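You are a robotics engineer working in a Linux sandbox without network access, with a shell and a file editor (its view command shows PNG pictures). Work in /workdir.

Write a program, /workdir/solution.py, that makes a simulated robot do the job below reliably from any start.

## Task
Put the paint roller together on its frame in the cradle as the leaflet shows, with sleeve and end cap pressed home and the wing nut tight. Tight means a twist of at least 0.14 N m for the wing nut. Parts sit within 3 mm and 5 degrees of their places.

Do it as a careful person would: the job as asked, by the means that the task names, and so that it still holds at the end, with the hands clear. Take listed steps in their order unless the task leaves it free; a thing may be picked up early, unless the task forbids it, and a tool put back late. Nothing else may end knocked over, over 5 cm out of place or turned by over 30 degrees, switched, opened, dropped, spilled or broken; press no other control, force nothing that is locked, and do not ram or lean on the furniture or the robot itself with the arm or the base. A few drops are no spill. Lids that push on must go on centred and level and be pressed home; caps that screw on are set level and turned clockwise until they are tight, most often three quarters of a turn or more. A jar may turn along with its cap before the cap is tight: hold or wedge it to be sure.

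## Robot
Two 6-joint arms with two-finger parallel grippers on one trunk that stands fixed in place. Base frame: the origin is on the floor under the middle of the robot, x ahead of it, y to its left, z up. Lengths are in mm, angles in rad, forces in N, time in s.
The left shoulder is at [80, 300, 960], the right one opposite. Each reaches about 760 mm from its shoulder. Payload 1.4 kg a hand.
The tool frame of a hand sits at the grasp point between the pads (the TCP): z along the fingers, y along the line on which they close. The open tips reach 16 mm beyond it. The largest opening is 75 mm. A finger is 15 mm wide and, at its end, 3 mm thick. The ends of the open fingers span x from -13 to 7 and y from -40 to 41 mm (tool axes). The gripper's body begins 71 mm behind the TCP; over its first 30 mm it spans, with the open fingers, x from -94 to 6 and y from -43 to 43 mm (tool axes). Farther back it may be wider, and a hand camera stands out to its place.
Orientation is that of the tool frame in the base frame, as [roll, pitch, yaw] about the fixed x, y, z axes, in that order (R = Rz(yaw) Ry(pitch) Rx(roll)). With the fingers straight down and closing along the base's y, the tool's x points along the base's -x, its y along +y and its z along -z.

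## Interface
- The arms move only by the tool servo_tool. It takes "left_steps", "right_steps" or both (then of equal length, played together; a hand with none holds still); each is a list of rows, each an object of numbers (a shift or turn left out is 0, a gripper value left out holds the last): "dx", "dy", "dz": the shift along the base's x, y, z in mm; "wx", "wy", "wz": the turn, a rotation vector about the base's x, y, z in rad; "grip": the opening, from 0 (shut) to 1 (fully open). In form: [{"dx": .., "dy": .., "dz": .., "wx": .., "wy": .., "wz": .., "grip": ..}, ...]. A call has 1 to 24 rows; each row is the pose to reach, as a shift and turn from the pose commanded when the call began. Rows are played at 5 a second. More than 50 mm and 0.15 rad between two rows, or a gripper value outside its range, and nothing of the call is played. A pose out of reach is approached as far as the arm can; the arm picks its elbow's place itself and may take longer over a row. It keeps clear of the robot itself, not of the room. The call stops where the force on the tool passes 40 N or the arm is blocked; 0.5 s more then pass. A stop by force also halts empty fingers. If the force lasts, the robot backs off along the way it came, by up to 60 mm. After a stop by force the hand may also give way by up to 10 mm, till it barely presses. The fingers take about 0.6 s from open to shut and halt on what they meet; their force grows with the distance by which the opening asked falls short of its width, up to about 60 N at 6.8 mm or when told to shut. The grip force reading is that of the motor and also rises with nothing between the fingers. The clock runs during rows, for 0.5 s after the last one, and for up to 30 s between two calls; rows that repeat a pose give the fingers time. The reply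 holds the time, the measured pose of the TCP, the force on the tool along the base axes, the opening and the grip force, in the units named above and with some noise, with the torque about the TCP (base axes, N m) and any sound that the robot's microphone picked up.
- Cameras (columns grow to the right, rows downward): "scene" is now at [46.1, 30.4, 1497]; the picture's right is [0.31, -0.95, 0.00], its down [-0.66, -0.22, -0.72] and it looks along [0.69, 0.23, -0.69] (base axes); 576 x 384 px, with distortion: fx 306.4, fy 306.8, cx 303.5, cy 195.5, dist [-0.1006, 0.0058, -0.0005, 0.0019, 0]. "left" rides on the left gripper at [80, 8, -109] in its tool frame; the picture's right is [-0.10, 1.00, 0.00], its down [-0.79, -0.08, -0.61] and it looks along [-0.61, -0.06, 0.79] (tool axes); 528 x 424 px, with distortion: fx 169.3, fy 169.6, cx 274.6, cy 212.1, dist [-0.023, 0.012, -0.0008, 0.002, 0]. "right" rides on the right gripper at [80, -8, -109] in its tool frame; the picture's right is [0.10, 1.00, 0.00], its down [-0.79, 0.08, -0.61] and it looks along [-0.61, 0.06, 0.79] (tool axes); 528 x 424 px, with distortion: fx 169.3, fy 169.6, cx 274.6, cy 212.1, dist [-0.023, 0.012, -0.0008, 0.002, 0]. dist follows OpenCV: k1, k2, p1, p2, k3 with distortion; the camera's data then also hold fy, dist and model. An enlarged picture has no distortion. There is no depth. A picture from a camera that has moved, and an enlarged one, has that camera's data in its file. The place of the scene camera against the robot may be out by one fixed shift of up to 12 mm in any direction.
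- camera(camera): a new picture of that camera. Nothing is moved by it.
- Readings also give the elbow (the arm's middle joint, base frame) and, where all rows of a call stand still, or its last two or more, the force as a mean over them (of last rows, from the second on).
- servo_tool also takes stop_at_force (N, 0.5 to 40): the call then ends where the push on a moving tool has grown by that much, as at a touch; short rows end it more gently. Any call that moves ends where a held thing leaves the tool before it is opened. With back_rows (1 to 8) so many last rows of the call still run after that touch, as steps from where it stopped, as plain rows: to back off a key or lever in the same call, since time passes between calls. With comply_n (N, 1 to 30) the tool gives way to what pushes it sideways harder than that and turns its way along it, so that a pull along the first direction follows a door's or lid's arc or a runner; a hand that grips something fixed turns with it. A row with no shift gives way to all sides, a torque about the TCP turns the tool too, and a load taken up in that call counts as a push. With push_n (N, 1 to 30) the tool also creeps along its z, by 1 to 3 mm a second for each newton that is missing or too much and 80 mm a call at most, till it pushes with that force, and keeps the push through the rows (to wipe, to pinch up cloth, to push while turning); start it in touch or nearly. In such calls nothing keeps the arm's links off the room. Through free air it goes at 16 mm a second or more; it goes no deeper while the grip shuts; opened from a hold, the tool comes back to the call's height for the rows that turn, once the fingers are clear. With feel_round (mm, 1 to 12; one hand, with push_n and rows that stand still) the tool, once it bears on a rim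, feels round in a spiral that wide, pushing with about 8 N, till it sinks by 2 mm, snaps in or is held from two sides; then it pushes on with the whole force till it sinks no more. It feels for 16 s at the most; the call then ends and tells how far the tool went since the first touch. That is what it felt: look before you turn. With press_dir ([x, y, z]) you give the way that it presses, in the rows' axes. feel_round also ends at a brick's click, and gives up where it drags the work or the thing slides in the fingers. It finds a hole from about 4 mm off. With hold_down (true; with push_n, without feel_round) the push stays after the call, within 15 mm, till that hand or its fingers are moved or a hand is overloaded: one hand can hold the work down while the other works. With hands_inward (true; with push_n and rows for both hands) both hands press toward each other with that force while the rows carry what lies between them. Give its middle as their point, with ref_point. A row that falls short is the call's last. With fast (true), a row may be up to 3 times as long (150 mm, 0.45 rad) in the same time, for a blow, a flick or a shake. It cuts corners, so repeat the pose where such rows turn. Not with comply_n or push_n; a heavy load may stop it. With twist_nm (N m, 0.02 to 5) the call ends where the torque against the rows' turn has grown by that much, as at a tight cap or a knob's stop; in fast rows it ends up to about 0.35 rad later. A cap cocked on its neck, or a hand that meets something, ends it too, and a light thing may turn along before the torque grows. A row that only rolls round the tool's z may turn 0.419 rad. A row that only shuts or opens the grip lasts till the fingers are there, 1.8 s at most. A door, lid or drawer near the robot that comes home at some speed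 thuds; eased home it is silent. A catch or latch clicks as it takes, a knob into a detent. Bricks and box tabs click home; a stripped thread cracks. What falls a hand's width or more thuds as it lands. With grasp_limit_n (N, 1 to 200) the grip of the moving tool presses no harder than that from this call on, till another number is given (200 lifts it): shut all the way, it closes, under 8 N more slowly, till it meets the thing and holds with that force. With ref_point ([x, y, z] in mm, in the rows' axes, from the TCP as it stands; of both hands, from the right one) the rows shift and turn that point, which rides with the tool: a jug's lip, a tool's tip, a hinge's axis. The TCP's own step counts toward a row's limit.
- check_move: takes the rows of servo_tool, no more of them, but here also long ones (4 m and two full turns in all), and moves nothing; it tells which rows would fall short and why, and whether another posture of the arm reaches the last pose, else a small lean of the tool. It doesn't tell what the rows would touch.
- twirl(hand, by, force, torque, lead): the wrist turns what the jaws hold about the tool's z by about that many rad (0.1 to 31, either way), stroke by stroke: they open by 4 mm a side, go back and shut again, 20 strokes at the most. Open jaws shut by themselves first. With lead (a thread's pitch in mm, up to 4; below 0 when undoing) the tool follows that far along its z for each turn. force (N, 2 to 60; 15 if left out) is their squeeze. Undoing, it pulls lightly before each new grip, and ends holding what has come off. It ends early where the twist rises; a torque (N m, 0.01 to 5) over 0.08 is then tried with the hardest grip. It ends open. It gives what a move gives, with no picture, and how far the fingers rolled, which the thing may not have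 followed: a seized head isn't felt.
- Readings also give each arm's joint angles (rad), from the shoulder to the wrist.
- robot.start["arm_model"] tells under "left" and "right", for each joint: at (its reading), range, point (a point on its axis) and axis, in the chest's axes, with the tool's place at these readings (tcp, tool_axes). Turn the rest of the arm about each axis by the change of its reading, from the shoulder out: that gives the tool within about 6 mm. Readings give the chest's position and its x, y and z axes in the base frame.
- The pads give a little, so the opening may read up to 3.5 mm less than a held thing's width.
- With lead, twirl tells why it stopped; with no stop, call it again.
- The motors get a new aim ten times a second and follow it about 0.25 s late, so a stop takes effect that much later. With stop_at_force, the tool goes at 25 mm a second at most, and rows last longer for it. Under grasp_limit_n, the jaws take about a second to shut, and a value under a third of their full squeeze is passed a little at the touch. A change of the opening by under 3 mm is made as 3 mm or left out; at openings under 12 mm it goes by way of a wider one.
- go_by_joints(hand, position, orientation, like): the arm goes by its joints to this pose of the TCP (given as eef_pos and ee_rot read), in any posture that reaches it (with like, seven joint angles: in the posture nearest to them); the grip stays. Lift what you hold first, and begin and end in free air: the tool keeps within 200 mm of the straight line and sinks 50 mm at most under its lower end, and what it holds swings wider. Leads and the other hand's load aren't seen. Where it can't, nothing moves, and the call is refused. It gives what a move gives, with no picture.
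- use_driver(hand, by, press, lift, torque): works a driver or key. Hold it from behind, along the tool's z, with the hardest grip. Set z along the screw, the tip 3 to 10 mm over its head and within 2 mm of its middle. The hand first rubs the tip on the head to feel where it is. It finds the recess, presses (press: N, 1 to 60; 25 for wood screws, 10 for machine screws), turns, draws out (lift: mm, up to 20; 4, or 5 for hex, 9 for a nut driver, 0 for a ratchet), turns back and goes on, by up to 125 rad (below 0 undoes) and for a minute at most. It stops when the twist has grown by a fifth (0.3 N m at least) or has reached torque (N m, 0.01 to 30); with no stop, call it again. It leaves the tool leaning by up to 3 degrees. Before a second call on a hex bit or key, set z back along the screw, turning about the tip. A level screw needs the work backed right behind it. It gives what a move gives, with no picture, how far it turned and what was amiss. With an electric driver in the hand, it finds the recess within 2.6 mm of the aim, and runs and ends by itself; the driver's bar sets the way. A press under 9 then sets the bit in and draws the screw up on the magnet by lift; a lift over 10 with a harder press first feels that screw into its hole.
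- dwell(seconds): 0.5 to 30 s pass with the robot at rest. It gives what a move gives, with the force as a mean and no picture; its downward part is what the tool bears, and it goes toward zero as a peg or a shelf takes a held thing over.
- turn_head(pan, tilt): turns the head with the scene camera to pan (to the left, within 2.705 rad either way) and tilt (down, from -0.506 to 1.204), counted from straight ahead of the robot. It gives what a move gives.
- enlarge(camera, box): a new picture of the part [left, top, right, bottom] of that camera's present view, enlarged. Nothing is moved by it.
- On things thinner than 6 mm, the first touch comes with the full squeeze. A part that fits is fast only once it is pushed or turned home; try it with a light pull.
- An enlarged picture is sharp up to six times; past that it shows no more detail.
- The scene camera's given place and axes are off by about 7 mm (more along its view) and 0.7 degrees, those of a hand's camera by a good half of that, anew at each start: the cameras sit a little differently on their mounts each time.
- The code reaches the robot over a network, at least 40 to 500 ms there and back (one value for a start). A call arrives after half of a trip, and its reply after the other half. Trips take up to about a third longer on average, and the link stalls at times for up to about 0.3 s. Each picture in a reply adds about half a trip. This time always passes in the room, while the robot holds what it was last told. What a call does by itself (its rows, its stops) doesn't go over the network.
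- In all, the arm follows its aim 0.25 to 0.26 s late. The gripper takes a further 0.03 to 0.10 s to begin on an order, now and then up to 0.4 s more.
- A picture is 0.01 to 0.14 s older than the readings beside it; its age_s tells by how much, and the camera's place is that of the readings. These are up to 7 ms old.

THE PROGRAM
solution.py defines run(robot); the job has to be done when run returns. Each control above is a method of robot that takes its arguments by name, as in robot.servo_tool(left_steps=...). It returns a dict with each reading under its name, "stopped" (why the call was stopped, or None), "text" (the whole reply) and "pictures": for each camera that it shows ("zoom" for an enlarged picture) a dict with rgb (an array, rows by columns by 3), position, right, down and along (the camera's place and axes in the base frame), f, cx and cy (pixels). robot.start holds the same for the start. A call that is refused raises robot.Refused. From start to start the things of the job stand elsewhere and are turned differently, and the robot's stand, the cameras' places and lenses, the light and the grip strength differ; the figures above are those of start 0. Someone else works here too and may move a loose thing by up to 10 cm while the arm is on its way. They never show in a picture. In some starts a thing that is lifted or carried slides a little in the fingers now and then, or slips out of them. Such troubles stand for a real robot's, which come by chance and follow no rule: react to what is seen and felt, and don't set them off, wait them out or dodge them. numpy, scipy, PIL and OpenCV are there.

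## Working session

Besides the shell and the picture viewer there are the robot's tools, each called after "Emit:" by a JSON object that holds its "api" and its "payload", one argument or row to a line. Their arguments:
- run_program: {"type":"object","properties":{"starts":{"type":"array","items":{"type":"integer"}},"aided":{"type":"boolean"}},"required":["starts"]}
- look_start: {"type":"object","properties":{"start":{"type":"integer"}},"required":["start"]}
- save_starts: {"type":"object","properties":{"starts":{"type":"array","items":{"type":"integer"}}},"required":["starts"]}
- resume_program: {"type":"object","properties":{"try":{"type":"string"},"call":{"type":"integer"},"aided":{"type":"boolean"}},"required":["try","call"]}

Start 0 reads:
clock: 0.0
left_eef_pos: [397.6, 298.7, 882.7]
left_ee_rot: [-3.131, 0.004, 3.133]
left_force: [-0.7, -0.9, -0.1]
left_ft_torque: [-0.03, -0.04, 0.0]
left_width: 75.0
left_finger_force: 0.0
left_joint angles: [0.0, 0.469, 0.0, 1.634, 1.037, 1.56, -0.009]
left_elbow: [199.2, 300.1, 1195.2]
right_eef_pos: [305.3, -297.5, 882.4]
right_ee_rot: [3.135, 0.0, -3.126]
right_force: [-0.2, 0.5, 0.2]
right_ft_torque: [-0.01, 0.03, 0.02]
right_width: 75.0
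right_finger_force: 0.1
right_joint angles: [0.007, 0.141, 0.0, 2.072, 0.929, 1.564, -0.009]
right_elbow: [116.9, -300.1, 1221.1]
chest position: [0.0, 0.2, 959.9]
chest axes: [[1.0, 0.0, 0.0], [0.0, 1.0, 0.0], [0.0, 0.0, 1.0]]
head pan, tilt: [0.318, 0.761]
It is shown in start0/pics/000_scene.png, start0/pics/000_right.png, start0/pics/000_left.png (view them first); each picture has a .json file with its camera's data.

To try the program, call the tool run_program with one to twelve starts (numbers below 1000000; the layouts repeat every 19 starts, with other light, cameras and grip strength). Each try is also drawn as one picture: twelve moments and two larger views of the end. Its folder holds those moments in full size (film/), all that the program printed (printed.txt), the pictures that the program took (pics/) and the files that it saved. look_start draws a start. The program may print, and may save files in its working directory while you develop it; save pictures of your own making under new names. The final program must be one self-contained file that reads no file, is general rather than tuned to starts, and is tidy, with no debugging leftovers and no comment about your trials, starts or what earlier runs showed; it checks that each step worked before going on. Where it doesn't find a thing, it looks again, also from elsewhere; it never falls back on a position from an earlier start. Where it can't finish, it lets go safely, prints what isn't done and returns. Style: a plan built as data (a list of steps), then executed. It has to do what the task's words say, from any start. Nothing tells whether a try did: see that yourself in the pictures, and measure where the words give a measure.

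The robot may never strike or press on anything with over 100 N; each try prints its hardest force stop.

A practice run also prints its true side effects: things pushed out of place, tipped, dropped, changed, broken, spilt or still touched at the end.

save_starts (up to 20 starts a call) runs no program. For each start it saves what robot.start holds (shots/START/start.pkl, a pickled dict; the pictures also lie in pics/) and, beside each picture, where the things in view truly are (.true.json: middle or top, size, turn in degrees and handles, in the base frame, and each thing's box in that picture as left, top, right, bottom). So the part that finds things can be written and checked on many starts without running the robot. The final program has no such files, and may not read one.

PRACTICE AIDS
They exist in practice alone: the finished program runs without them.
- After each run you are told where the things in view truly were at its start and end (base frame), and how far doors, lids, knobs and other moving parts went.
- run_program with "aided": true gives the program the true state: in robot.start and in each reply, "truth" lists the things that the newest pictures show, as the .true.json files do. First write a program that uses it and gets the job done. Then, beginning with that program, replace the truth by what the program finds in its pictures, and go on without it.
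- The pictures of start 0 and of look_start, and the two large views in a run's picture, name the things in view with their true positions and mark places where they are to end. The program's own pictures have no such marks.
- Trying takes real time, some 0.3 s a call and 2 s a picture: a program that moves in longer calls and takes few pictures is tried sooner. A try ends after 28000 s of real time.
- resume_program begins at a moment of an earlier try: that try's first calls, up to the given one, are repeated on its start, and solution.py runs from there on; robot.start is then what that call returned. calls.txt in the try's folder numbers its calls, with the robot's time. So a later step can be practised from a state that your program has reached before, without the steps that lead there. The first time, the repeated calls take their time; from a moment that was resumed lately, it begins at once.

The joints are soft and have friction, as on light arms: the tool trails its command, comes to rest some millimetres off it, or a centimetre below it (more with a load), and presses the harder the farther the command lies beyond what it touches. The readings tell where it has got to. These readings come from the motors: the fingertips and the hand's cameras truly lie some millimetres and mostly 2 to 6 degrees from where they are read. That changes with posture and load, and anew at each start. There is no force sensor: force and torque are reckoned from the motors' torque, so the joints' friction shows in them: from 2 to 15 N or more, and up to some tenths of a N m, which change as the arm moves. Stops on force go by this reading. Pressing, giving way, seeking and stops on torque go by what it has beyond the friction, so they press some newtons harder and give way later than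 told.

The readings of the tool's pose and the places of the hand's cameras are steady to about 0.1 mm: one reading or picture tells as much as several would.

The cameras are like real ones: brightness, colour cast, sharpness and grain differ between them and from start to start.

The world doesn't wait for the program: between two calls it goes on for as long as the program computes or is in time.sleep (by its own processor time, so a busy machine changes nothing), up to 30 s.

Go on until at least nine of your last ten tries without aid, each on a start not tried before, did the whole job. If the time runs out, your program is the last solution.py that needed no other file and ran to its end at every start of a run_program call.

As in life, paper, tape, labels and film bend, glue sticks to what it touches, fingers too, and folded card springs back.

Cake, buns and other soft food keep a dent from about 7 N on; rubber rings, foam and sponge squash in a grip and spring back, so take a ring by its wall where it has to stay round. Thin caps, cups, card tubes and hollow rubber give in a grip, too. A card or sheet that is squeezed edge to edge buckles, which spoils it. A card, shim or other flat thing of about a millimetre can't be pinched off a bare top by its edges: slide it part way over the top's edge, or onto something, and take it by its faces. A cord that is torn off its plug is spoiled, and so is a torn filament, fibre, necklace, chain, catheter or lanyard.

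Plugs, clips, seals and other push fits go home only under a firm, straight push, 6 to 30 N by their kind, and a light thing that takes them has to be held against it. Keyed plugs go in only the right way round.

```bash
cd /workdir; ls -laR . | head -50; nproc; free -g; python3 -c "import numpy, scipy, cv2, PIL; print(numpy.__version__, scipy.__version__, cv2.__version__, PIL.__version__)"; python3 --version; pip list 2>/dev/null
```

```text
.:
total 16
drwxr-xr-x  4 agent agent 4096 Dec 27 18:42 .
drwxr-xr-x 22 root  root  4096 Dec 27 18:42 ..
drwxr-xr-x  2 agent agent 4096 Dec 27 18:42 pics
drwxr-xr-x  3 agent agent 4096 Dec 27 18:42 start0

./pics:
total 8
drwxr-xr-x 2 agent agent 4096 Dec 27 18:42 .
drwxr-xr-x 4 agent agent 4096 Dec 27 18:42 ..

./start0:
total 12
drwxr-xr-x 3 agent agent 4096 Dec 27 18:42 .
drwxr-xr-x 4 agent agent 4096 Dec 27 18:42 ..
drwxr-xr-x 2 agent agent 4096 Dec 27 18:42 pics

./start0/pics:
total 920
drwxr-xr-x 2 agent agent   4096 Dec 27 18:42 .
drwxr-xr-x 3 agent agent   4096 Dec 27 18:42 ..
-rw-r--r-- 1 agent agent    273 Jan  1  1970 000_left.json
-rw-r--r-- 1 agent agent 268464 Jan  1  1970 000_left.png
-rw-r--r-- 1 agent agent    270 Jan  1  1970 000_right.json
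-rw-r--r-- 1 agent agent 317511 Jan  1  1970 000_right.png
-rw-r--r-- 1 agent agent    269 Jan  1  1970 000_scene.json
-rw-r--r-- 1 agent agent 330415 Jan  1  1970 000_scene.png
2
               total        used        free      shared  buff/cache   available
Mem:               3           0           3           0           0           3
Swap:              0           0           0
2.3.5 1.16.1 4.12.0 12.3.0
Python 3.13.15
```

View /workdir/start0/pics/000_scene.png

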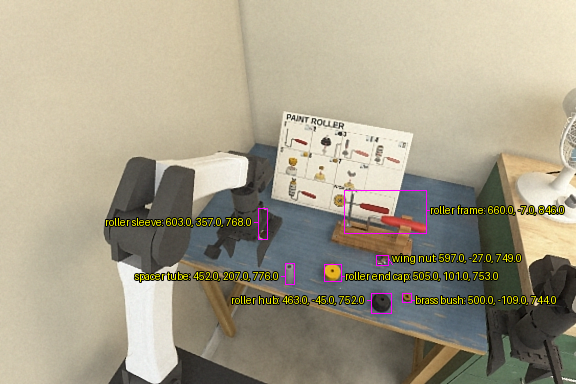

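View /workdir/start0/pics/000_right.png

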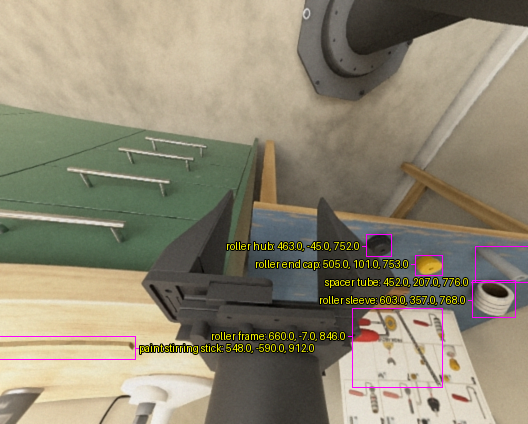

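View /workdir/start0/pics/000_left.png

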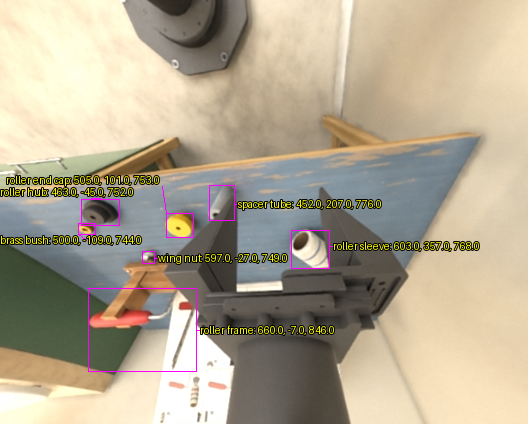

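Emit:
{"api": "save_starts", "payload": {
  "starts": [0,1,2,3,4,5,6,7,8,9,10,11,12,13,14,15,16,17,18]
}}

```text
shots/0: start.pkl, pics/000_scene.true.json, pics/000_right.true.json, pics/000_left.true.json
shots/1: start.pkl, pics/000_scene.true.json, pics/000_right.true.json, pics/000_left.true.json
shots/2: start.pkl, pics/000_scene.true.json, pics/000_right.true.json, pics/000_left.true.json
shots/3: start.pkl, pics/000_scene.true.json, pics/000_right.true.json, pics/000_left.true.json
shots/4: start.pkl, pics/000_scene.true.json, pics/000_right.true.json, pics/000_left.true.json
shots/5: start.pkl, pics/000_scene.true.json, pics/000_right.true.json, pics/000_left.true.json
shots/6: start.pkl, pics/000_scene.true.json, pics/000_right.true.json, pics/000_left.true.json
shots/7: start.pkl, pics/000_scene.true.json, pics/000_right.true.json, pics/000_left.true.json
shots/8: start.pkl, pics/000_scene.true.json, pics/000_right.true.json, pics/000_left.true.json
shots/9: start.pkl, pics/000_scene.true.json, pics/000_right.true.json, pics/000_left.true.json
shots/10: start.pkl, pics/000_scene.true.json, pics/000_right.true.json, pics/000_left.true.json
shots/11: start.pkl, pics/000_scene.true.json, pics/000_right.true.json, pics/000_left.true.json
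shots/12: start.pkl, pics/000_scene.true.json, pics/000_right.true.json, pics/000_left.true.json
shots/13: start.pkl, pics/000_scene.true.json, pics/000_right.true.json, pics/000_left.true.json
shots/14: start.pkl, pics/000_scene.true.json, pics/000_right.true.json, pics/000_left.true.json
shots/15: start.pkl, pics/000_scene.true.json, pics/000_right.true.json, pics/000_left.true.json
shots/16: start.pkl, pics/000_scene.true.json, pics/000_right.true.json, pics/000_left.true.json
shots/17: start.pkl, pics/000_scene.true.json, pics/000_right.true.json, pics/000_left.true.json
shots/18: start.pkl, pics/000_scene.true.json, pics/000_right.true.json, pics/000_left.true.json
```

```bash
cd /workdir; cat shots/0/pics/000_scene.true.json; echo; python3 -c "
import pickle, pprint
d=pickle.load(open('shots/0/start.pkl','rb'))
for k,v in d.items():
    if k=='pictures':
        for c,p in v.items():
            print(c,{a:(b if a!='rgb' else b.shape) for a,b in p.items()})
    else: print(k,':',v)
"; python3 -c "
import sys,os
for p in sys.path:
    if os.path.isdir(p) and 'site' in p: print(p, os.listdir(p))"
```

```text
{"time_s": 0.0, "things": [{"name": "roller hub", "centre": [463.0, -45.0, 752.0], "size": [50.0, 48.0, 24.0], "yaw": -159.0, "tilt": 0, "foot_top_z": [740.0, 764.0], "box": [371, 293, 391, 313]}, {"name": "spacer tube", "centre": [452.0, 207.0, 776.0], "size": [22.0, 21.0, 72.0], "yaw": 96.0, "tilt": 0, "foot_top_z": [740.0, 811.0], "box": [285, 263, 294, 284]}, {"name": "brass bush", "centre": [500.0, -109.0, 744.0], "size": [22.0, 21.0, 9.0], "yaw": 44.0, "tilt": 0, "foot_top_z": [740.0, 749.0], "box": [402, 293, 411, 302]}, {"name": "roller sleeve", "centre": [603.0, 357.0, 768.0], "size": [56.0, 56.0, 100.0], "yaw": 129.0, "tilt": 90, "foot_top_z": [740.0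, 796.0], "box": [258, 208, 267, 239]}, {"name": "roller end cap", "centre": [505.0, 101.0, 753.0], "size": [46.0, 44.0, 26.0], "yaw": -31.0, "tilt": 0, "foot_top_z": [740.0, 766.0], "box": [324, 264, 341, 281]}, {"name": "wing nut", "centre": [597.0, -27.0, 749.0], "size": [40.0, 17.0, 21.0], "yaw": 149.0, "tilt": 90, "foot_top_z": [740.0, 757.0], "box": [376, 255, 388, 265]}, {"name": "paint stirring stick", "centre": [548.0, -590.0, 912.0], "size": [240.0, 20.0, 5.0], "yaw": -93.0, "tilt": 0, "foot_top_z": [910.0, 915.0]}, {"name": "roller frame", "centre": [660.0, -7.0, 846.0], "size": [226.0, 27.0, 176.0], "yaw": -90.0, "tilt": 0, "foot_top_z": [758.0, 934.0], "box": [344, 190, 426, 233]}]}
stopped : None
text : clock: 0.0
left_eef_pos: [397.6, 298.7, 882.7]
left_ee_rot: [-3.131, 0.004, 3.133]
left_force: [-0.7, -0.9, -0.1]
left_ft_torque: [-0.03, -0.04, 0.0]
left_width: 75.0
left_finger_force: 0.0
left_joint angles: [0.0, 0.469, 0.0, 1.634, 1.037, 1.56, -0.009]
left_elbow: [199.2, 300.1, 1195.2]
right_eef_pos: [305.3, -297.5, 882.4]
right_ee_rot: [3.135, 0.0, -3.126]
right_force: [-0.2, 0.5, 0.2]
right_ft_torque: [-0.01, 0.03, 0.02]
right_width: 75.0
right_finger_force: 0.1
right_joint angles: [0.007, 0.141, 0.0, 2.072, 0.929, 1.564, -0.009]
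right_elbow: [116.9, -300.1, 1221.1]
chest position: [0.0, 0.2, 959.9]
chest axes: [[1.0, 0.0, 0.0], [0.0, 1.0, 0.0], [0.0, 0.0, 1.0]]
head pan, tilt: [0.318, 0.761]
clock : 0.0
left_eef_pos : [397.6, 298.7, 882.7]
left_ee_rot : [-3.131, 0.004, 3.133]
left_force : [-0.7, -0.9, -0.1]
left_ft_torque : [-0.03, -0.04, 0.0]
left_width : 75.0
left_finger_force : 0.0
left_joint angles : [0.0, 0.469, 0.0, 1.634, 1.037, 1.56, -0.009]
left_elbow : [199.2, 300.1, 1195.2]
right_eef_pos : [305.3, -297.5, 882.4]
right_ee_rot : [3.135, 0.0, -3.126]
right_force : [-0.2, 0.5, 0.2]
right_ft_torque : [-0.01, 0.03, 0.02]
right_width : 75.0
right_finger_force : 0.1
right_joint angles : [0.007, 0.141, 0.0, 2.072, 0.929, 1.564, -0.009]
right_elbow : [116.9, -300.1, 1221.1]
chest position : [0.0, 0.2, 959.9]
chest axes : [[1.0, 0.0, 0.0], [0.0, 1.0, 0.0], [0.0, 0.0, 1.0]]
head pan, tilt : [0.318, 0.761]
scene {'position': array([  46.1,   30.4, 1497. ]), 'right': array([ 0.313 , -0.9497,  0.    ]), 'down': array([-0.6554, -0.216 , -0.7238]), 'along': array([ 0.6874,  0.2266, -0.69  ]), 'f': 306.4, 'cx': 303.5, 'cy': 195.5, 'fy': 306.8, 'dist': array([-0.1006,  0.0058, -0.0005,  0.0019,  0.    ]), 'model': 'radial', 'age_s': 0.126, 'rgb': (384, 576, 3)}
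right {'position': array([ 225.4, -307.6,  992.8]), 'right': array([-0.1118,  0.9937,  0.0069]), 'down': array([0.7853, 0.0842, 0.6134]), 'along': array([ 0.609 ,  0.0739, -0.7897]), 'f': 169.3, 'cx': 274.6, 'cy': 212.1, 'fy': 169.6, 'dist': array([-0.023 ,  0.012 , -0.0008,  0.002 ,  0.    ]), 'model': 'radial', 'age_s': 0.12, 'rgb': (424, 528, 3)}
left {'position': array([316.7, 308.4, 991.3]), 'right': array([ 0.1063,  0.9943, -0.0101]), 'down': array([ 0.7836, -0.0775,  0.6164]), 'along': array([ 0.6121, -0.0735, -0.7873]), 'f': 169.3, 'cx': 274.6, 'cy': 212.1, 'fy': 169.6, 'dist': array([-0.023 ,  0.012 , -0.0008,  0.002 ,  0.    ]), 'model': 'radial', 'age_s': 0.112, 'rgb': (424, 528, 3)}
arm_model : {'left': {'at': [-0.00017, 0.46897, 0.0, 1.6331, 1.03603, 1.56085, -0.00838], 'range': [[-2.58309, 3.01942], [-1.53589, 2.05949], [0.0, 0.0], [0.03491, 3.05433], [-1.53589, 1.53589], [0.03491, 3.10669], [-2.05949, 2.05949]], 'point': [[60.0, 300.0, -40.9], [80.0, 300.0, 0.0], [80.0, 300.0, 0.0], [199.3, 300.0, 235.5], [441.0, 300.0, 163.1], [480.7, 300.1, 89.3], [441.3, 299.7, 53.8]], 'axis': [[0.0, 0.0, -1.0], [-0.0002, 1.0, 0.0], [0.0, 0.0, 0.0], [-0.0002, 1.0, 0.0], [-0.0002, 1.0, 0.0], [1.0, 0.0002, 0.0035], [-0.0035, 0.0099, 0.9999]], 'slides': [False, False, False, False, False, False, False], 'tcp': [397.8, 298.8, -77.3], 'tool_axes': [[-1.0, 0.0082, -0.0036], [0.0082, 0.9999, -0.0099], [0.0035, -0.0099, -0.9999]]}, 'right': {'at': [0.00628, 0.14102, 0.0, 2.07171, 0.92886, 1.56312, -0.00873], 'range': [[-2.58309, 3.01942], [-1.53589, 2.05949], [0.0, 0.0], [0.03491, 3.05433], [-1.53589, 1.53589], [0.03491, 3.10669], [-2.05949, 2.05949]], 'point': [[60.0, -300.0, -40.9], [80.0, -299.8, 0.0], [80.0, -299.8, 0.0], [117.1, -299.6, 261.4], [349.2, -298.1, 162.7], [388.7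, -297.9, 88.7], [349.2, -297.9, 53.4]], 'axis': [[0.0, 0.0, 1.0], [-0.0064, 1.0, 0.0], [0.0, 0.0, 0.0], [-0.0064, 1.0, 0.0], [-0.0064, 1.0, 0.0], [-1.0, -0.0064, -0.0001], [0.0, 0.0077, -1.0]], 'slides': [False, False, False, False, False, False, False], 'tcp': [305.3, -297.5, -77.6], 'tool_axes': [[-0.9999, -0.015, -0.0001], [-0.015, 0.9999, 0.0077], [0.0, 0.0077, -1.0]]}}
```

```bash
cd /workdir; mkdir -p v; python3 -c "
from PIL import Image
ims=[Image.open(f'shots/{i}/pics/000_scene.png') for i in range(19)]
for n,(a,b) in enumerate([(0,9),(9,19)]):
    W=Image.new('RGB',(576*3,384*((b-a+2)//3)))
    for k,im in enumerate(ims[a:b]): W.paste(im,((k%3)*576,(k//3)*384))
    W.save(f'v/all{n}.png')
"
```

```text
(no output)
```

View /workdir/v/all0.png

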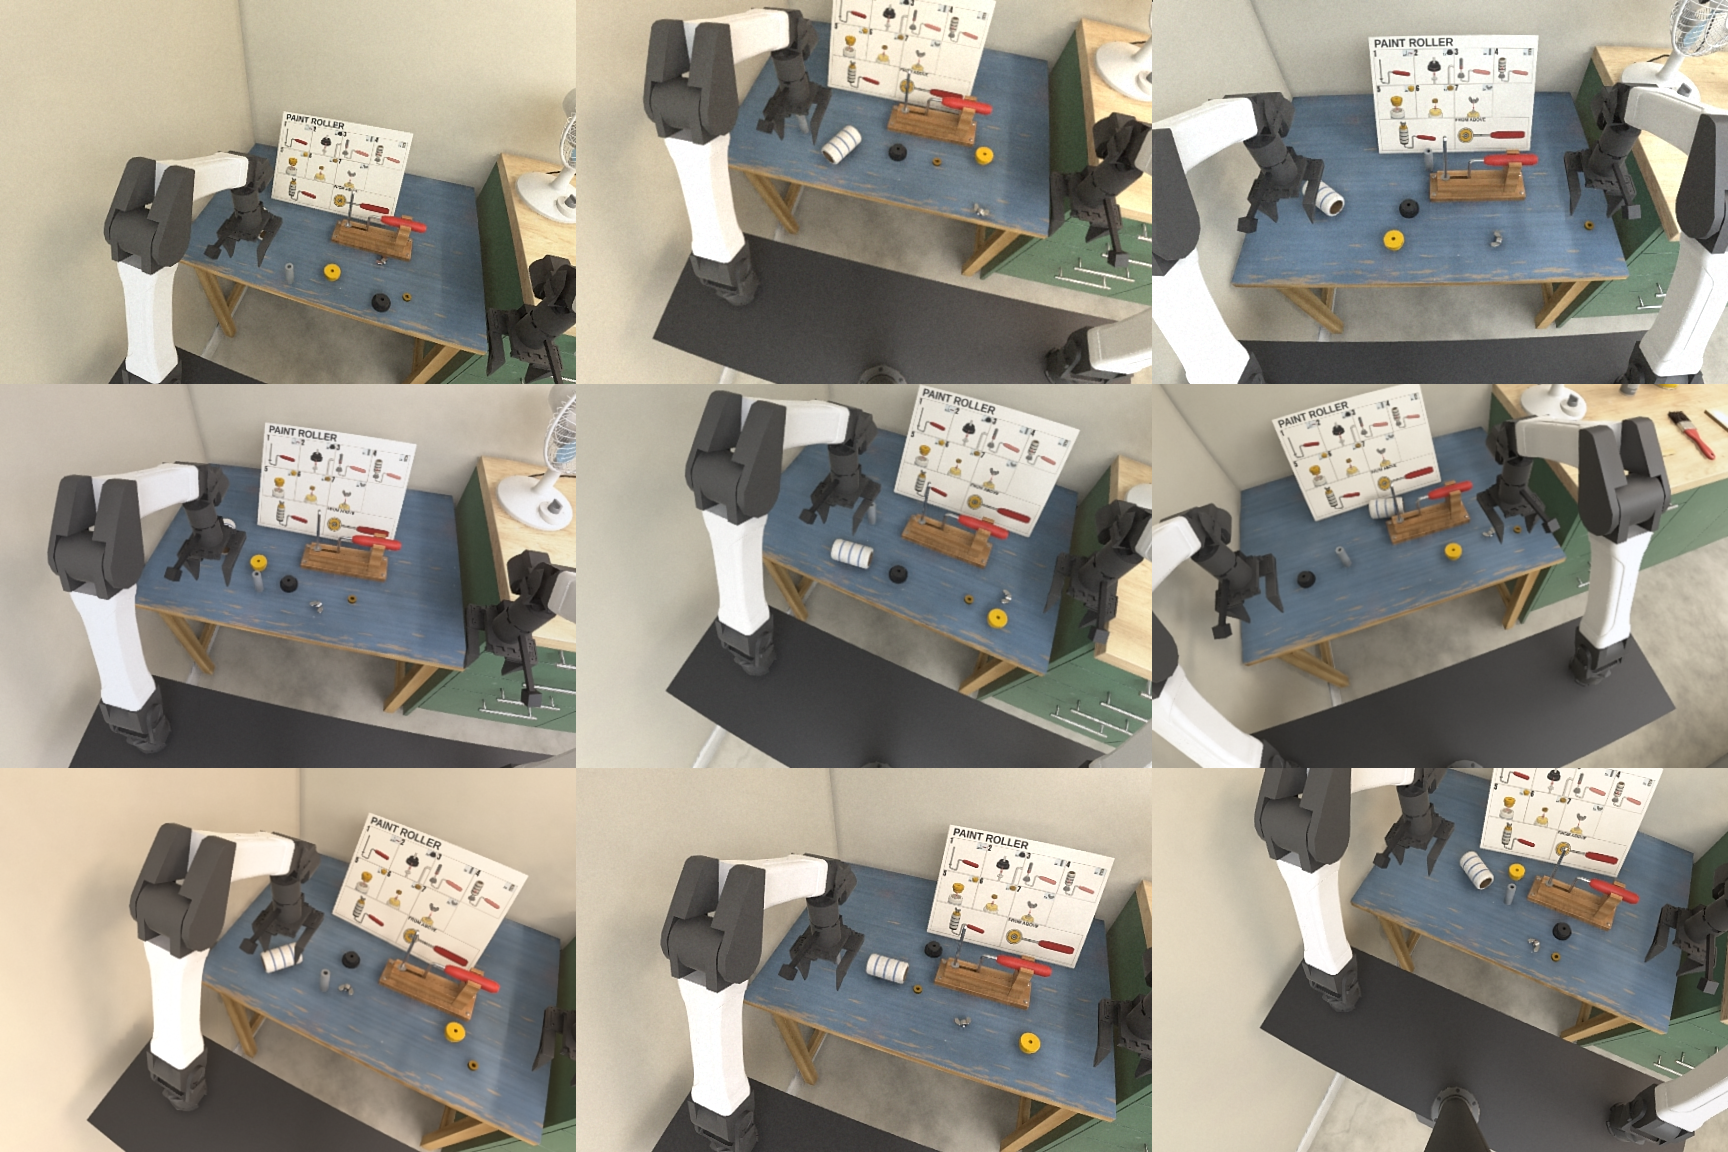

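View /workdir/v/all1.png

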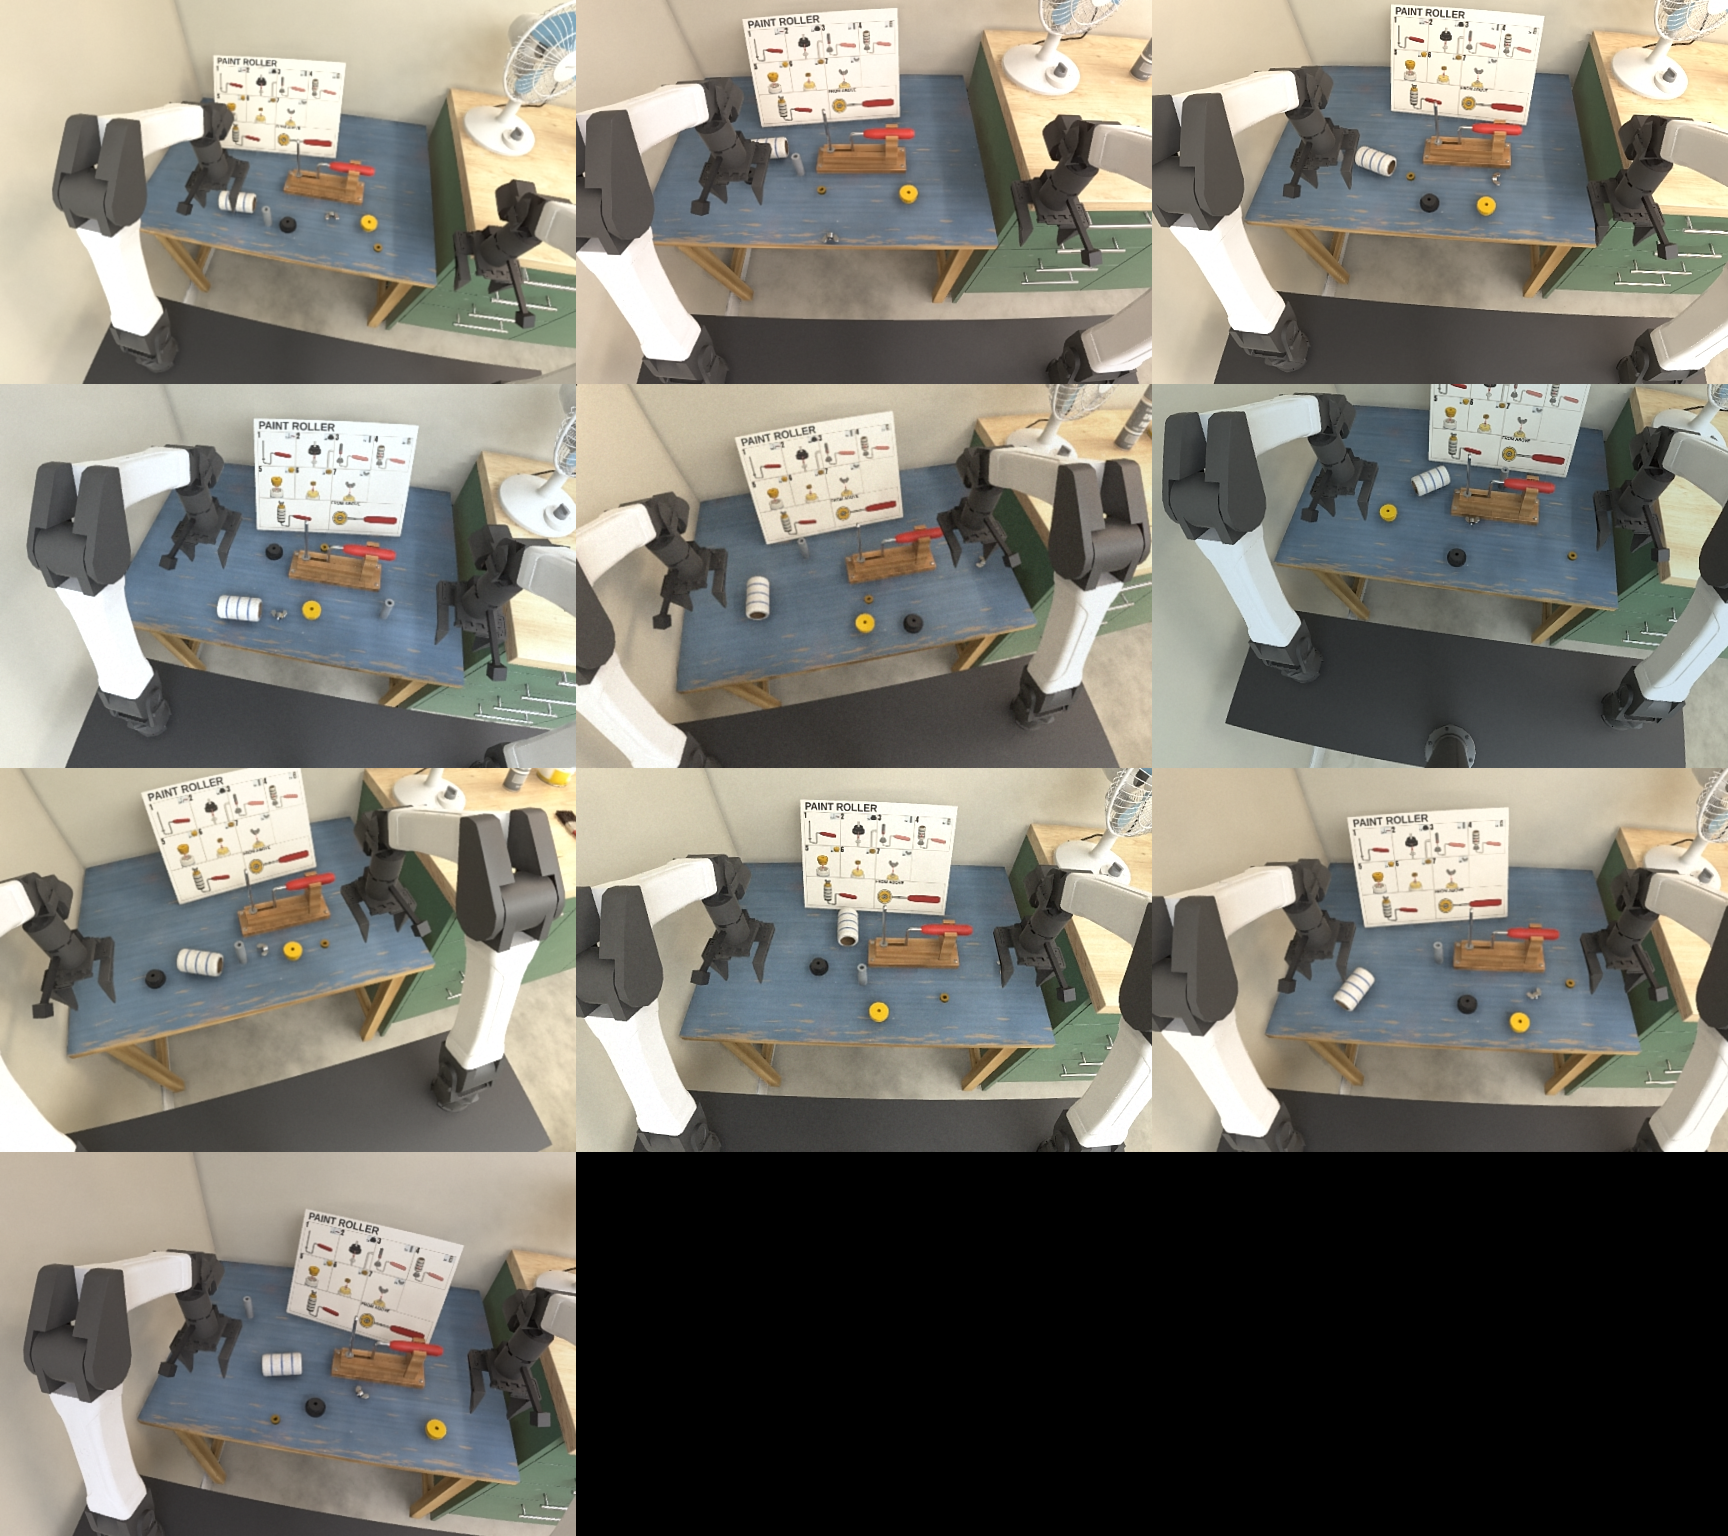

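```bash
cd /workdir; python3 -c "
import json,pickle
for i in range(19):
    T={}
    for c in ['scene','left','right']:
        for t in json.load(open(f'shots/{i}/pics/000_{c}.true.json'))['things']:
            T.setdefault(t['name'],t)
    d=pickle.load(open(f'shots/{i}/start.pkl','rb'))
    print('---',i,d['left_eef_pos'],d['right_eef_pos'],d['head pan, tilt'],d['chest position'])
    for n in sorted(T):
        t=T[n];print('  ',n,t['centre'],t['size'],t['yaw'],t['tilt'],t['foot_top_z'],{k:v for k,v in t.items() if k not in ('name','centre','size','yaw','tilt','foot_top_z','box')})
"
```

```text
--- 0 [397.6, 298.7, 882.7] [305.3, -297.5, 882.4] [0.318, 0.761] [0.0, 0.2, 959.9]
   brass bush [500.0, -109.0, 744.0] [22.0, 21.0, 9.0] 44.0 0 [740.0, 749.0] {}
   paint stirring stick [548.0, -590.0, 912.0] [240.0, 20.0, 5.0] -93.0 0 [910.0, 915.0] {}
   roller end cap [505.0, 101.0, 753.0] [46.0, 44.0, 26.0] -31.0 0 [740.0, 766.0] {}
   roller frame [660.0, -7.0, 846.0] [226.0, 27.0, 176.0] -90.0 0 [758.0, 934.0] {}
   roller hub [463.0, -45.0, 752.0] [50.0, 48.0, 24.0] -159.0 0 [740.0, 764.0] {}
   roller sleeve [603.0, 357.0, 768.0] [56.0, 56.0, 100.0] 129.0 90 [740.0, 796.0] {}
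   spacer tube [452.0, 207.0, 776.0] [22.0, 21.0, 72.0] 96.0 0 [740.0, 811.0] {}
   wing nut [597.0, -27.0, 749.0] [40.0, 17.0, 21.0] 149.0 90 [740.0, 757.0] {}
--- 1 [397.8, 304.5, 883.3] [305.6, -296.6, 882.6] [0.25, 1.126] [-0.0, -0.1, 960.0]
   brass bush [498.0, -17.0, 744.0] [22.0, 21.0, 9.0] 103.0 0 [740.0, 749.0] {}
   paint roller leaflet [779.0, 137.0, 873.0] [420.0, 193.0, 265.0] -92.0 0 [740.0, 1005.0] {}
   paint stirring stick [498.0, -590.0, 912.0] [240.0, 20.0, 5.0] -93.0 0 [910.0, 915.0] {}
   roller end cap [539.0, -135.0, 753.0] [46.0, 44.0, 26.0] -18.0 0 [740.0, 766.0] {}
   roller frame [610.0, -7.0, 846.0] [226.0, 27.0, 176.0] -90.0 0 [758.0, 934.0] {}
   roller hub [501.0, 89.0, 752.0] [50.0, 48.0, 24.0] 46.0 0 [740.0, 764.0] {}
   roller sleeve [475.0, 237.0, 768.0] [56.0, 56.0, 100.0] 65.0 90 [740.0, 796.0] {}
   spacer tube [515.0, 360.0, 776.0] [22.0, 21.0, 72.0] 132.0 0 [740.0, 811.0] {}
   wing nut [384.0, -145.0, 749.0] [40.0, 17.0, 21.0] 72.0 90 [740.0, 757.0] {}
--- 2 [397.8, 303.8, 883.2] [397.6, -300.4, 883.6] [-0.03, 0.962] [-0.0, 0.1, 960.0]
   brass bush [440.0, -352.0, 744.0] [22.0, 21.0, 9.0] -63.0 0 [740.0, 749.0] {}Traceback (most recent call last):
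  File "<string>", line 11, in <module>
    t=T[n];print('  ',n,t['centre'],t['size'],t['yaw'],t['tilt'],t['foot_top_z'],{k:v for k,v in t.items() if k not in ('name','centre','size','yaw','tilt','foot_top_z','box')})
                                    ~^^^^^^^^
KeyError: 'size'
```

```bash
cd /workdir; python3 -c "
import json,pickle
for i in range(19):
    T={}
    for c in ['scene','left','right']:
        for t in json.load(open(f'shots/{i}/pics/000_{c}.true.json'))['things']:
            if 'size' in t or t['name'] not in T: T[t['name']]=t
    d=pickle.load(open(f'shots/{i}/start.pkl','rb'))
    print('---',i,d['left_eef_pos'],d['right_eef_pos'],d['head pan, tilt'])
    for n in sorted(T):
        t=T[n]
        if n in('roller frame','brass bush','roller end cap','roller hub','roller sleeve','spacer tube','wing nut','paint roller leaflet') and 'size' in t:
            print('  ',n[-9:],[int(v) for v in t['centre']],t['yaw'],t['tilt'],end=';')
        elif i<4: print('  ',t,end=';')
    print()
"
```

```text
--- 0 [397.6, 298.7, 882.7] [305.3, -297.5, 882.4] [0.318, 0.761]
   rass bush [500, -109, 744] 44.0 0;   {'name': 'paint stirring stick', 'centre': [548.0, -590.0, 912.0], 'size': [240.0, 20.0, 5.0], 'yaw': -93.0, 'tilt': 0, 'foot_top_z': [910.0, 915.0], 'box': [-9, 336, 135, 359]};   r end cap [505, 101, 753] -31.0 0;   ler frame [660, -7, 846] -90.0 0;   oller hub [463, -45, 752] -159.0 0;   er sleeve [603, 357, 768] 129.0 90;   acer tube [452, 207, 776] 96.0 0;   wing nut [597, -27, 749] 149.0 90;
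--- 1 [397.8, 304.5, 883.3] [305.6, -296.6, 882.6] [0.25, 1.126]
   rass bush [498, -17, 744] 103.0 0;   r leaflet [779, 137, 873] -92.0 0;   {'name': 'paint stirring stick', 'centre': [498.0, -590.0, 912.0], 'size': [240.0, 20.0, 5.0], 'yaw': -93.0, 'tilt': 0, 'foot_top_z': [910.0, 915.0], 'box': [-6, 302, 131, 332]};   r end cap [539, -135, 753] -18.0 0;   ler frame [610, -7, 846] -90.0 0;   oller hub [501, 89, 752] 46.0 0;   er sleeve [475, 237, 768] 65.0 90;   acer tube [515, 360, 776] 132.0 0;   wing nut [384, -145, 749] 72.0 90;
--- 2 [397.8, 303.8, 883.2] [397.6, -300.4, 883.6] [-0.03, 0.962]
   rass bush [440, -352, 744] -63.0 0;   {'name': 'desk fan speed dial', 'centre': [687.0, -592.0, 957.0], 'handles': [[687.0, -592.0, 956.0]], 'moves': 'turns', 'axis': [0.0, 0.0, -1.0], 'pivot': [687.0, -592.0, 946.0], 'now': 0.0, 'shut_open': [0.0, 120.0], 'box': [524, 82, 541, 98]};   r end cap [407, 116, 753] -95.0 0;   ler frame [560, -107, 846] -90.0 0;   oller hub [500, 86, 752] -103.0 0;   er sleeve [526, 299, 768] -39.0 90;   acer tube [629, 37, 776] 171.0 0;   wing nut [406, -122, 749] 159.0 90;
--- 3 [397.5, 304.2, 883.3] [305.3, -297.4, 881.8] [0.22, 0.949]
   rass bush [495, -22, 744] 39.0 0;   r leaflet [795, 90, 873] -93.0 0;   {'name': 'paint stirring stick', 'centre': [498.0, -590.0, 912.0], 'size': [240.0, 20.0, 5.0], 'yaw': -93.0, 'tilt': 0, 'foot_top_z': [910.0, 915.0], 'box': [-6, 312, 141, 333]};   r end cap [553, 252, 753] -20.0 0;   ler frame [610, -7, 846] -90.0 0;   oller hub [508, 154, 752] -104.0 0;   er sleeve [620, 377, 768] 106.0 90;   acer tube [478, 230, 776] -55.0 0;   wing nut [453, 65, 749] -125.0 90;
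--- 4 [397.2, 300.8, 883.4] [387.5, -225.2, 881.9] [0.442, 1.087]
   rass bush [415, -44, 744] -29.0 0;   r leaflet [772, 64, 873] -89.0 0;   r end cap [388, -121, 753] 49.0 0;   ler frame [560, 43, 846] -90.0 0;   oller hub [407, 146, 752] 66.0 0;   er sleeve [401, 276, 768] -174.0 90;   acer tube [540, 285, 776] -116.0 0;   wing nut [460, -130, 749] -175.0 90;
--- 5 [397.1, 299.3, 882.7] [396.6, -298.5, 883.0] [-0.36, 1.077]
   rass bush [493, -376, 744] 124.0 0;   r end cap [478, -168, 753] -143.0 0;   ler frame [610, -157, 846] -90.0 0;   oller hub [542, 243, 752] -74.0 0;   er sleeve [690, -32, 768] 166.0 90;   acer tube [555, 123, 776] -132.0 0;   wing nut [508, -291, 749] 107.0 90;
--- 6 [397.6, 300.3, 882.8] [396.8, -300.7, 882.9] [0.476, 0.939]
   rass bush [414, -190, 744] -79.0 0;   r leaflet [756, 76, 873] -97.0 0;   r end cap [468, -127, 753] -61.0 0;   ler frame [560, -57, 846] -90.0 0;   oller hub [554, 176, 752] 119.0 0;   er sleeve [458, 338, 768] -130.0 90;   acer tube [442, 204, 776] -82.0 0;   wing nut [461, 150, 749] -88.0 90;
--- 7 [397.6, 302.3, 883.4] [397.1, -299.5, 882.5] [0.356, 0.904]
   rass bush [538, 119, 744] -49.0 0;   r end cap [470, -165, 753] -28.0 0;   ler frame [610, -57, 846] -90.0 0;   oller hub [682, 114, 752] -96.0 0;   er sleeve [559, 208, 768] 6.0 90;   acer tube [556, 353, 776] 25.0 0;   wing nut [482, -9, 749] 116.0 90;
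--- 8 [396.6, 304.1, 889.9] [397.1, -300.3, 882.9] [0.414, 1.194]
   rass bush [384, -93, 744] -90.0 0;   r end cap [586, 91, 753] 119.0 0;   ler frame [560, -107, 846] -90.0 0;   oller hub [463, -86, 752] -180.0 0;   er sleeve [534, 196, 768] 146.0 90;   acer tube [491, 81, 776] 86.0 0;   wing nut [393, -30, 749] -129.0 90;
--- 9 [397.3, 300.1, 884.3] [305.3, -298.6, 881.9] [0.208, 0.927]
   rass bush [436, -111, 744] -87.0 0;   r leaflet [830, 264, 873] -86.0 0;   r end cap [502, -79, 753] 72.0 0;   ler frame [610, 43, 846] -90.0 0;   oller hub [459, 145, 752] -13.0 0;   er sleeve [493, 303, 768] 6.0 90;   acer tube [456, 203, 776] 14.0 0;   wing nut [511, 27, 749] -76.0 90;
--- 10 [397.5, 303.4, 885.7] [305.2, -303.5, 882.6] [0.019, 1.011]
   rass bush [513, 166, 744] -178.0 0;   r end cap [493, -58, 753] 105.0 0;   ler frame [610, 43, 846] -90.0 0;   oller hub [558, 362, 752] -166.0 0;   er sleeve [637, 324, 768] 8.0 90;   acer tube [572, 230, 776] 134.0 0;   wing nut [374, 131, 749] -86.0 90;
--- 11 [397.2, 302.7, 887.2] [305.2, -297.3, 881.9] [0.073, 1.009]
   rass bush [524, 163, 744] 123.0 0;   r end cap [439, -41, 753] 114.0 0;   ler frame [610, -7, 846] -90.0 0;   oller hub [445, 103, 752] -52.0 0;   er sleeve [552, 260, 768] -21.0 90;   acer tube [577, 375, 776] -83.0 0;   wing nut [529, -67, 749] -1.0 90;
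--- 12 [397.3, 300.9, 886.1] [299.1, -247.5, 882.1] [0.192, 1.016]
   rass bush [584, 55, 744] -179.0 0;   r leaflet [737, 64, 873] -83.0 0;   r end cap [379, 57, 753] -82.0 0;   ler frame [510, -7, 846] -90.0 0;   oller hub [543, 191, 752] 159.0 0;   er sleeve [347, 230, 768] 1.0 90;   acer tube [405, -122, 776] -15.0 0;   wing nut [358, 136, 749] 97.0 90;
--- 13 [396.8, 300.3, 885.1] [397.3, -298.7, 883.4] [-0.185, 1.018]
   rass bush [413, -57, 744] 25.0 0;   r end cap [343, -35, 753] 61.0 0;   ler frame [510, -157, 846] -90.0 0;   oller hub [324, -154, 752] 106.0 0;   er sleeve [461, 225, 768] -79.0 90;   acer tube [589, 93, 776] -59.0 0;   wing nut [464, -387, 749] 142.0 90;
--- 14 [397.0, 301.9, 882.9] [397.4, -302.2, 882.8] [0.143, 1.159]
   rass bush [438, -251, 744] -134.0 0;   r end cap [494, 254, 753] -12.0 0;   ler frame [560, -57, 846] -90.0 0;   oller hub [389, 49, 752] 48.0 0;   er sleeve [611, 156, 768] 36.0 90;   acer tube [642, -48, 776] -101.0 0;   wing nut [508, 24, 749] 96.0 90;
--- 15 [396.2, 301.5, 882.6] [397.2, -304.1, 883.2] [-0.271, 1.021]
   rass bush [491, -214, 744] -156.0 0;   r end cap [484, -127, 753] 61.0 0;   ler frame [610, -157, 846] -90.0 0;   oller hub [504, 219, 752] -134.0 0;   er sleeve [505, 100, 768] 154.0 90;   acer tube [500, -2, 776] 77.0 0;   wing nut [515, -57, 749] -169.0 90;
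--- 16 [397.3, 298.0, 883.5] [396.9, -299.7, 883.1] [0.017, 0.984]
   rass bush [430, -159, 744] -15.0 0;   r end cap [382, 4, 753] -61.0 0;   ler frame [560, -107, 846] -90.0 0;   oller hub [515, 165, 752] 7.0 0;   er sleeve [635, 95, 768] 95.0 90;   acer tube [473, 47, 776] -159.0 0;   wing nut [522, -322, 749] -177.0 90;
--- 17 [397.4, 302.1, 887.0] [397.2, -303.8, 883.2] [0.04, 0.977]
   rass bush [487, -270, 744] 93.0 0;   r leaflet [777, 106, 873] -82.0 0;   r end cap [367, -128, 753] 56.0 0;   ler frame [560, -107, 846] -90.0 0;   oller hub [417, -4, 752] -169.0 0;   er sleeve [433, 278, 768] -114.0 90;   acer tube [546, 75, 776] -155.0 0;   wing nut [451, -173, 749] 119.0 90;
--- 18 [397.1, 299.2, 882.7] [397.3, -299.7, 883.3] [0.171, 0.911]
   rass bush [372, 150, 744] -66.0 0;   r end cap [402, -225, 753] 148.0 0;   ler frame [560, -107, 846] -90.0 0;   oller hub [421, 61, 752] -132.0 0;   er sleeve [517, 163, 768] 171.0 90;   acer tube [695, 302, 776] 4.0 0;   wing nut [478, -47, 749] 45.0 90;
```

Emit:
{"api": "look_start", "payload": {
  "start": 2
}}

```text
clock: 0.0
left_eef_pos: [397.8, 303.8, 883.2]
left_ee_rot: [3.133, 0.005, 3.134]
left_force: [-0.5, 0.7, -0.3]
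left_ft_torque: [0.0, -0.01, 0.0]
left_width: 74.9
left_finger_force: 0.0
left_joint angles: [-0.005, 0.468, 0.0, 1.634, 1.037, 1.58, -0.012]
left_elbow: [199.1, 301.2, 1196.0]
right_eef_pos: [397.6, -300.4, 883.6]
right_ee_rot: [3.131, 0.004, -3.136]
right_force: [0.4, 0.6, -0.1]
right_ft_torque: [-0.01, 0.02, 0.01]
right_width: 74.9
right_finger_force: 0.1
right_joint angles: [-0.005, 0.468, 0.0, 1.632, 1.038, 1.56, -0.01]
right_elbow: [199.0, -301.0, 1196.2]
chest position: [-0.0, 0.1, 960.0]
chest axes: [[1.0, 0.0, 0.0], [0.0, 1.0, 0.0], [0.0, 0.0, 1.0]]
head pan, tilt: [-0.03, 0.962]
pictures: runs/002_start2/pics/000_scene.png, runs/002_start2/pics/000_right.png, runs/002_start2/pics/000_left.png
```

```bash
cd /workdir; cat > solution.py <<'EOF'
import numpy as np, pickle
from PIL import Image
def run(robot):
    print(robot.start['truth'])
    boxes={'leafA':[215,35,305,95],'leafB':[295,35,390,98],'leafC':[215,78,305,138],'leafD':[290,78,385,141],'leafE':[215,105,305,165],'leafF':[295,105,385,165],
     'cradle':[270,130,390,210],'cradleL':[265,130,345,205],'hub':[230,190,290,255],'nut':[315,220,375,260],'bush':[410,205,470,245],'sleeve':[140,175,215,225]}
    for k,b in boxes.items():
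        r=robot.enlarge(camera='scene',box=b)
        print(k,r['text'],{a:(v if a!='rgb' else v.shape) for a,v in r['pictures']['zoom'].items()})
        Image.fromarray(r['pictures']['zoom']['rgb']).save(k+'.png')
EOF
```

```text
(no output)
```

Emit:
{"api": "run_program", "payload": {
  "starts": [2],
  "aided": true
}}

```text
start 2: the program ran to its end; ended at 4 s after 12 calls; force stops 0; side effects: none; picture: runs/003_start2/film.png
truly, at the start (base frame, mm): roller hub middle [500.0, 86.0, 752.0], turned -103.0 degrees; spacer tube middle [629.0, 37.0, 776.0], turned 171.0 degrees; brass bush middle [440.0, -352.0, 744.0], turned -63.0 degrees; roller sleeve middle [526.0, 299.0, 768.0], turned -39.0 degrees; roller end cap middle [407.0, 116.0, 753.0], turned -95.0 degrees; wing nut middle [406.0, -122.0, 749.0], turned 159.0 degrees; roller frame middle [560.0, -107.0, 846.0], turned -90.0 degrees; desk fan speed dial middle [687.0, -592.0, 957.0], turned to 0.0 degrees (shut 0.0, open 120.0)
truly, at the end (base frame, mm): roller hub middle [500.0, 86.0, 752.0], turned -103.0 degrees; spacer tube middle [629.0, 37.0, 776.0], turned 171.0 degrees; brass bush middle [440.0, -352.0, 744.0], turned -63.0 degrees; roller sleeve middle [526.0, 299.0, 768.0], turned -39.0 degrees; roller end cap middle [407.0, 116.0, 753.0], turned -95.0 degrees; wing nut middle [406.0, -122.0, 749.0], turned 159.0 degrees; roller frame middle [560.0, -107.0, 846.0], turned -90.0 degrees; desk fan speed dial middle [687.0, -592.0, 957.0], turned to 0.0 degrees (shut 0.0, open 120.0)
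truly, parts that move: desk fan speed dial turns from 0 (shut) to 120 (open) degrees: 0 at the start, 0 to 0 on the way, 0 at the end
022, 'rgb': (384, 576, 3)}
leafE 6.29 times; it has an f, cx and cy of its own {'position': array([  37.5,   -2.4, 1478.9]), 'right': array([-0.0288, -0.9996,  0.    ]), 'down': array([-0.82  ,  0.0236, -0.5719]), 'along': array([ 0.5717, -0.0165, -0.8203]), 'f': 2194.1, 'cx': 565.6, 'cy': 575.6, 'age_s': 0.039, 'rgb': (384, 576, 3)}
leafF 6.31 times; it has an f, cx and cy of its own {'position': array([  37.5,   -2.4, 1478.9]), 'right': array([-0.0288, -0.9996,  0.    ]), 'down': array([-0.82  ,  0.0236, -0.5719]), 'along': array([ 0.5717, -0.0165, -0.8203]), 'f': 2201.1, 'cx': 55.5, 'cy': 576.2, 'age_s': 0.022, 'rgb': (384, 576, 3)}
cradle 4.76 times; it has an f, cx and cy of its own {'position': array([  37.5,   -2.4, 1478.9]), 'right': array([-0.0288, -0.9996,  0.    ]), 'down': array([-0.82  ,  0.0236, -0.5719]), 'along': array([ 0.5717, -0.0165, -0.8203]), 'f': 1662.9, 'cx': 160.5, 'cy': 314.4, 'age_s': 0.049, 'rgb': (384, 576, 3)}
cradleL 5.11 times; it has an f, cx and cy of its own {'position': array([  37.5,   -2.4, 1478.9]), 'right': array([-0.0288, -0.9996,  0.    ]), 'down': array([-0.82  ,  0.0236, -0.5719]), 'along': array([ 0.5717, -0.0165, -0.8203]), 'f': 1783.3, 'cx': 280.4, 'cy': 335.5, 'age_s': 0.022, 'rgb': (384, 576, 3)}
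hub 5.87 times; it has an f, cx and cy of its own {'position': array([  37.5,   -2.4, 1478.9]), 'right': array([-0.0288, -0.9996,  0.    ]), 'down': array([-0.82  ,  0.0236, -0.5719]), 'along': array([ 0.5717, -0.0165, -0.8203]), 'f': 2049.8, 'cx': 545.3, 'cy': 32.1, 'age_s': 0.049, 'rgb': (384, 576, 3)}
nut 9.49 times; it has an f, cx and cy of its own {'position': array([  37.5,   -2.4, 1478.9]), 'right': array([-0.0288, -0.9996,  0.    ]), 'down': array([-0.82  ,  0.0236, -0.5719]), 'along': array([ 0.5717, -0.0165, -0.8203]), 'f': 3312.4, 'cx': -108.2, 'cy': -232.0, 'age_s': 0.029, 'rgb': (384, 576, 3)}
bush 9.14 times; it has an f, cx and cy of its own {'position': array([  37.5,   -2.4, 1478.9]), 'right': array([-0.0288, -0.9996,  0.    ]), 'down': array([-0.82  ,  0.0236, -0.5719]), 'along': array([ 0.5717, -0.0165, -0.8203]), 'f': 3189.1, 'cx': -980.7, 'cy': -83.6, 'age_s': 0.043, 'rgb': (384, 576, 3)}
sleeve 7.32 times; it has an f, cx and cy of its own {'position': array([  37.5,   -2.4, 1478.9]), 'right': array([-0.0288, -0.9996,  0.    ]), 'down': array([-0.82  ,  0.0236, -0.5719]), 'along': array([ 0.5717, -0.0165, -0.8203]), 'f': 2555.3, 'cx': 1229.2, 'cy': 157.6, 'age_s': 0.046, 'rgb': (384, 576, 3)}
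```

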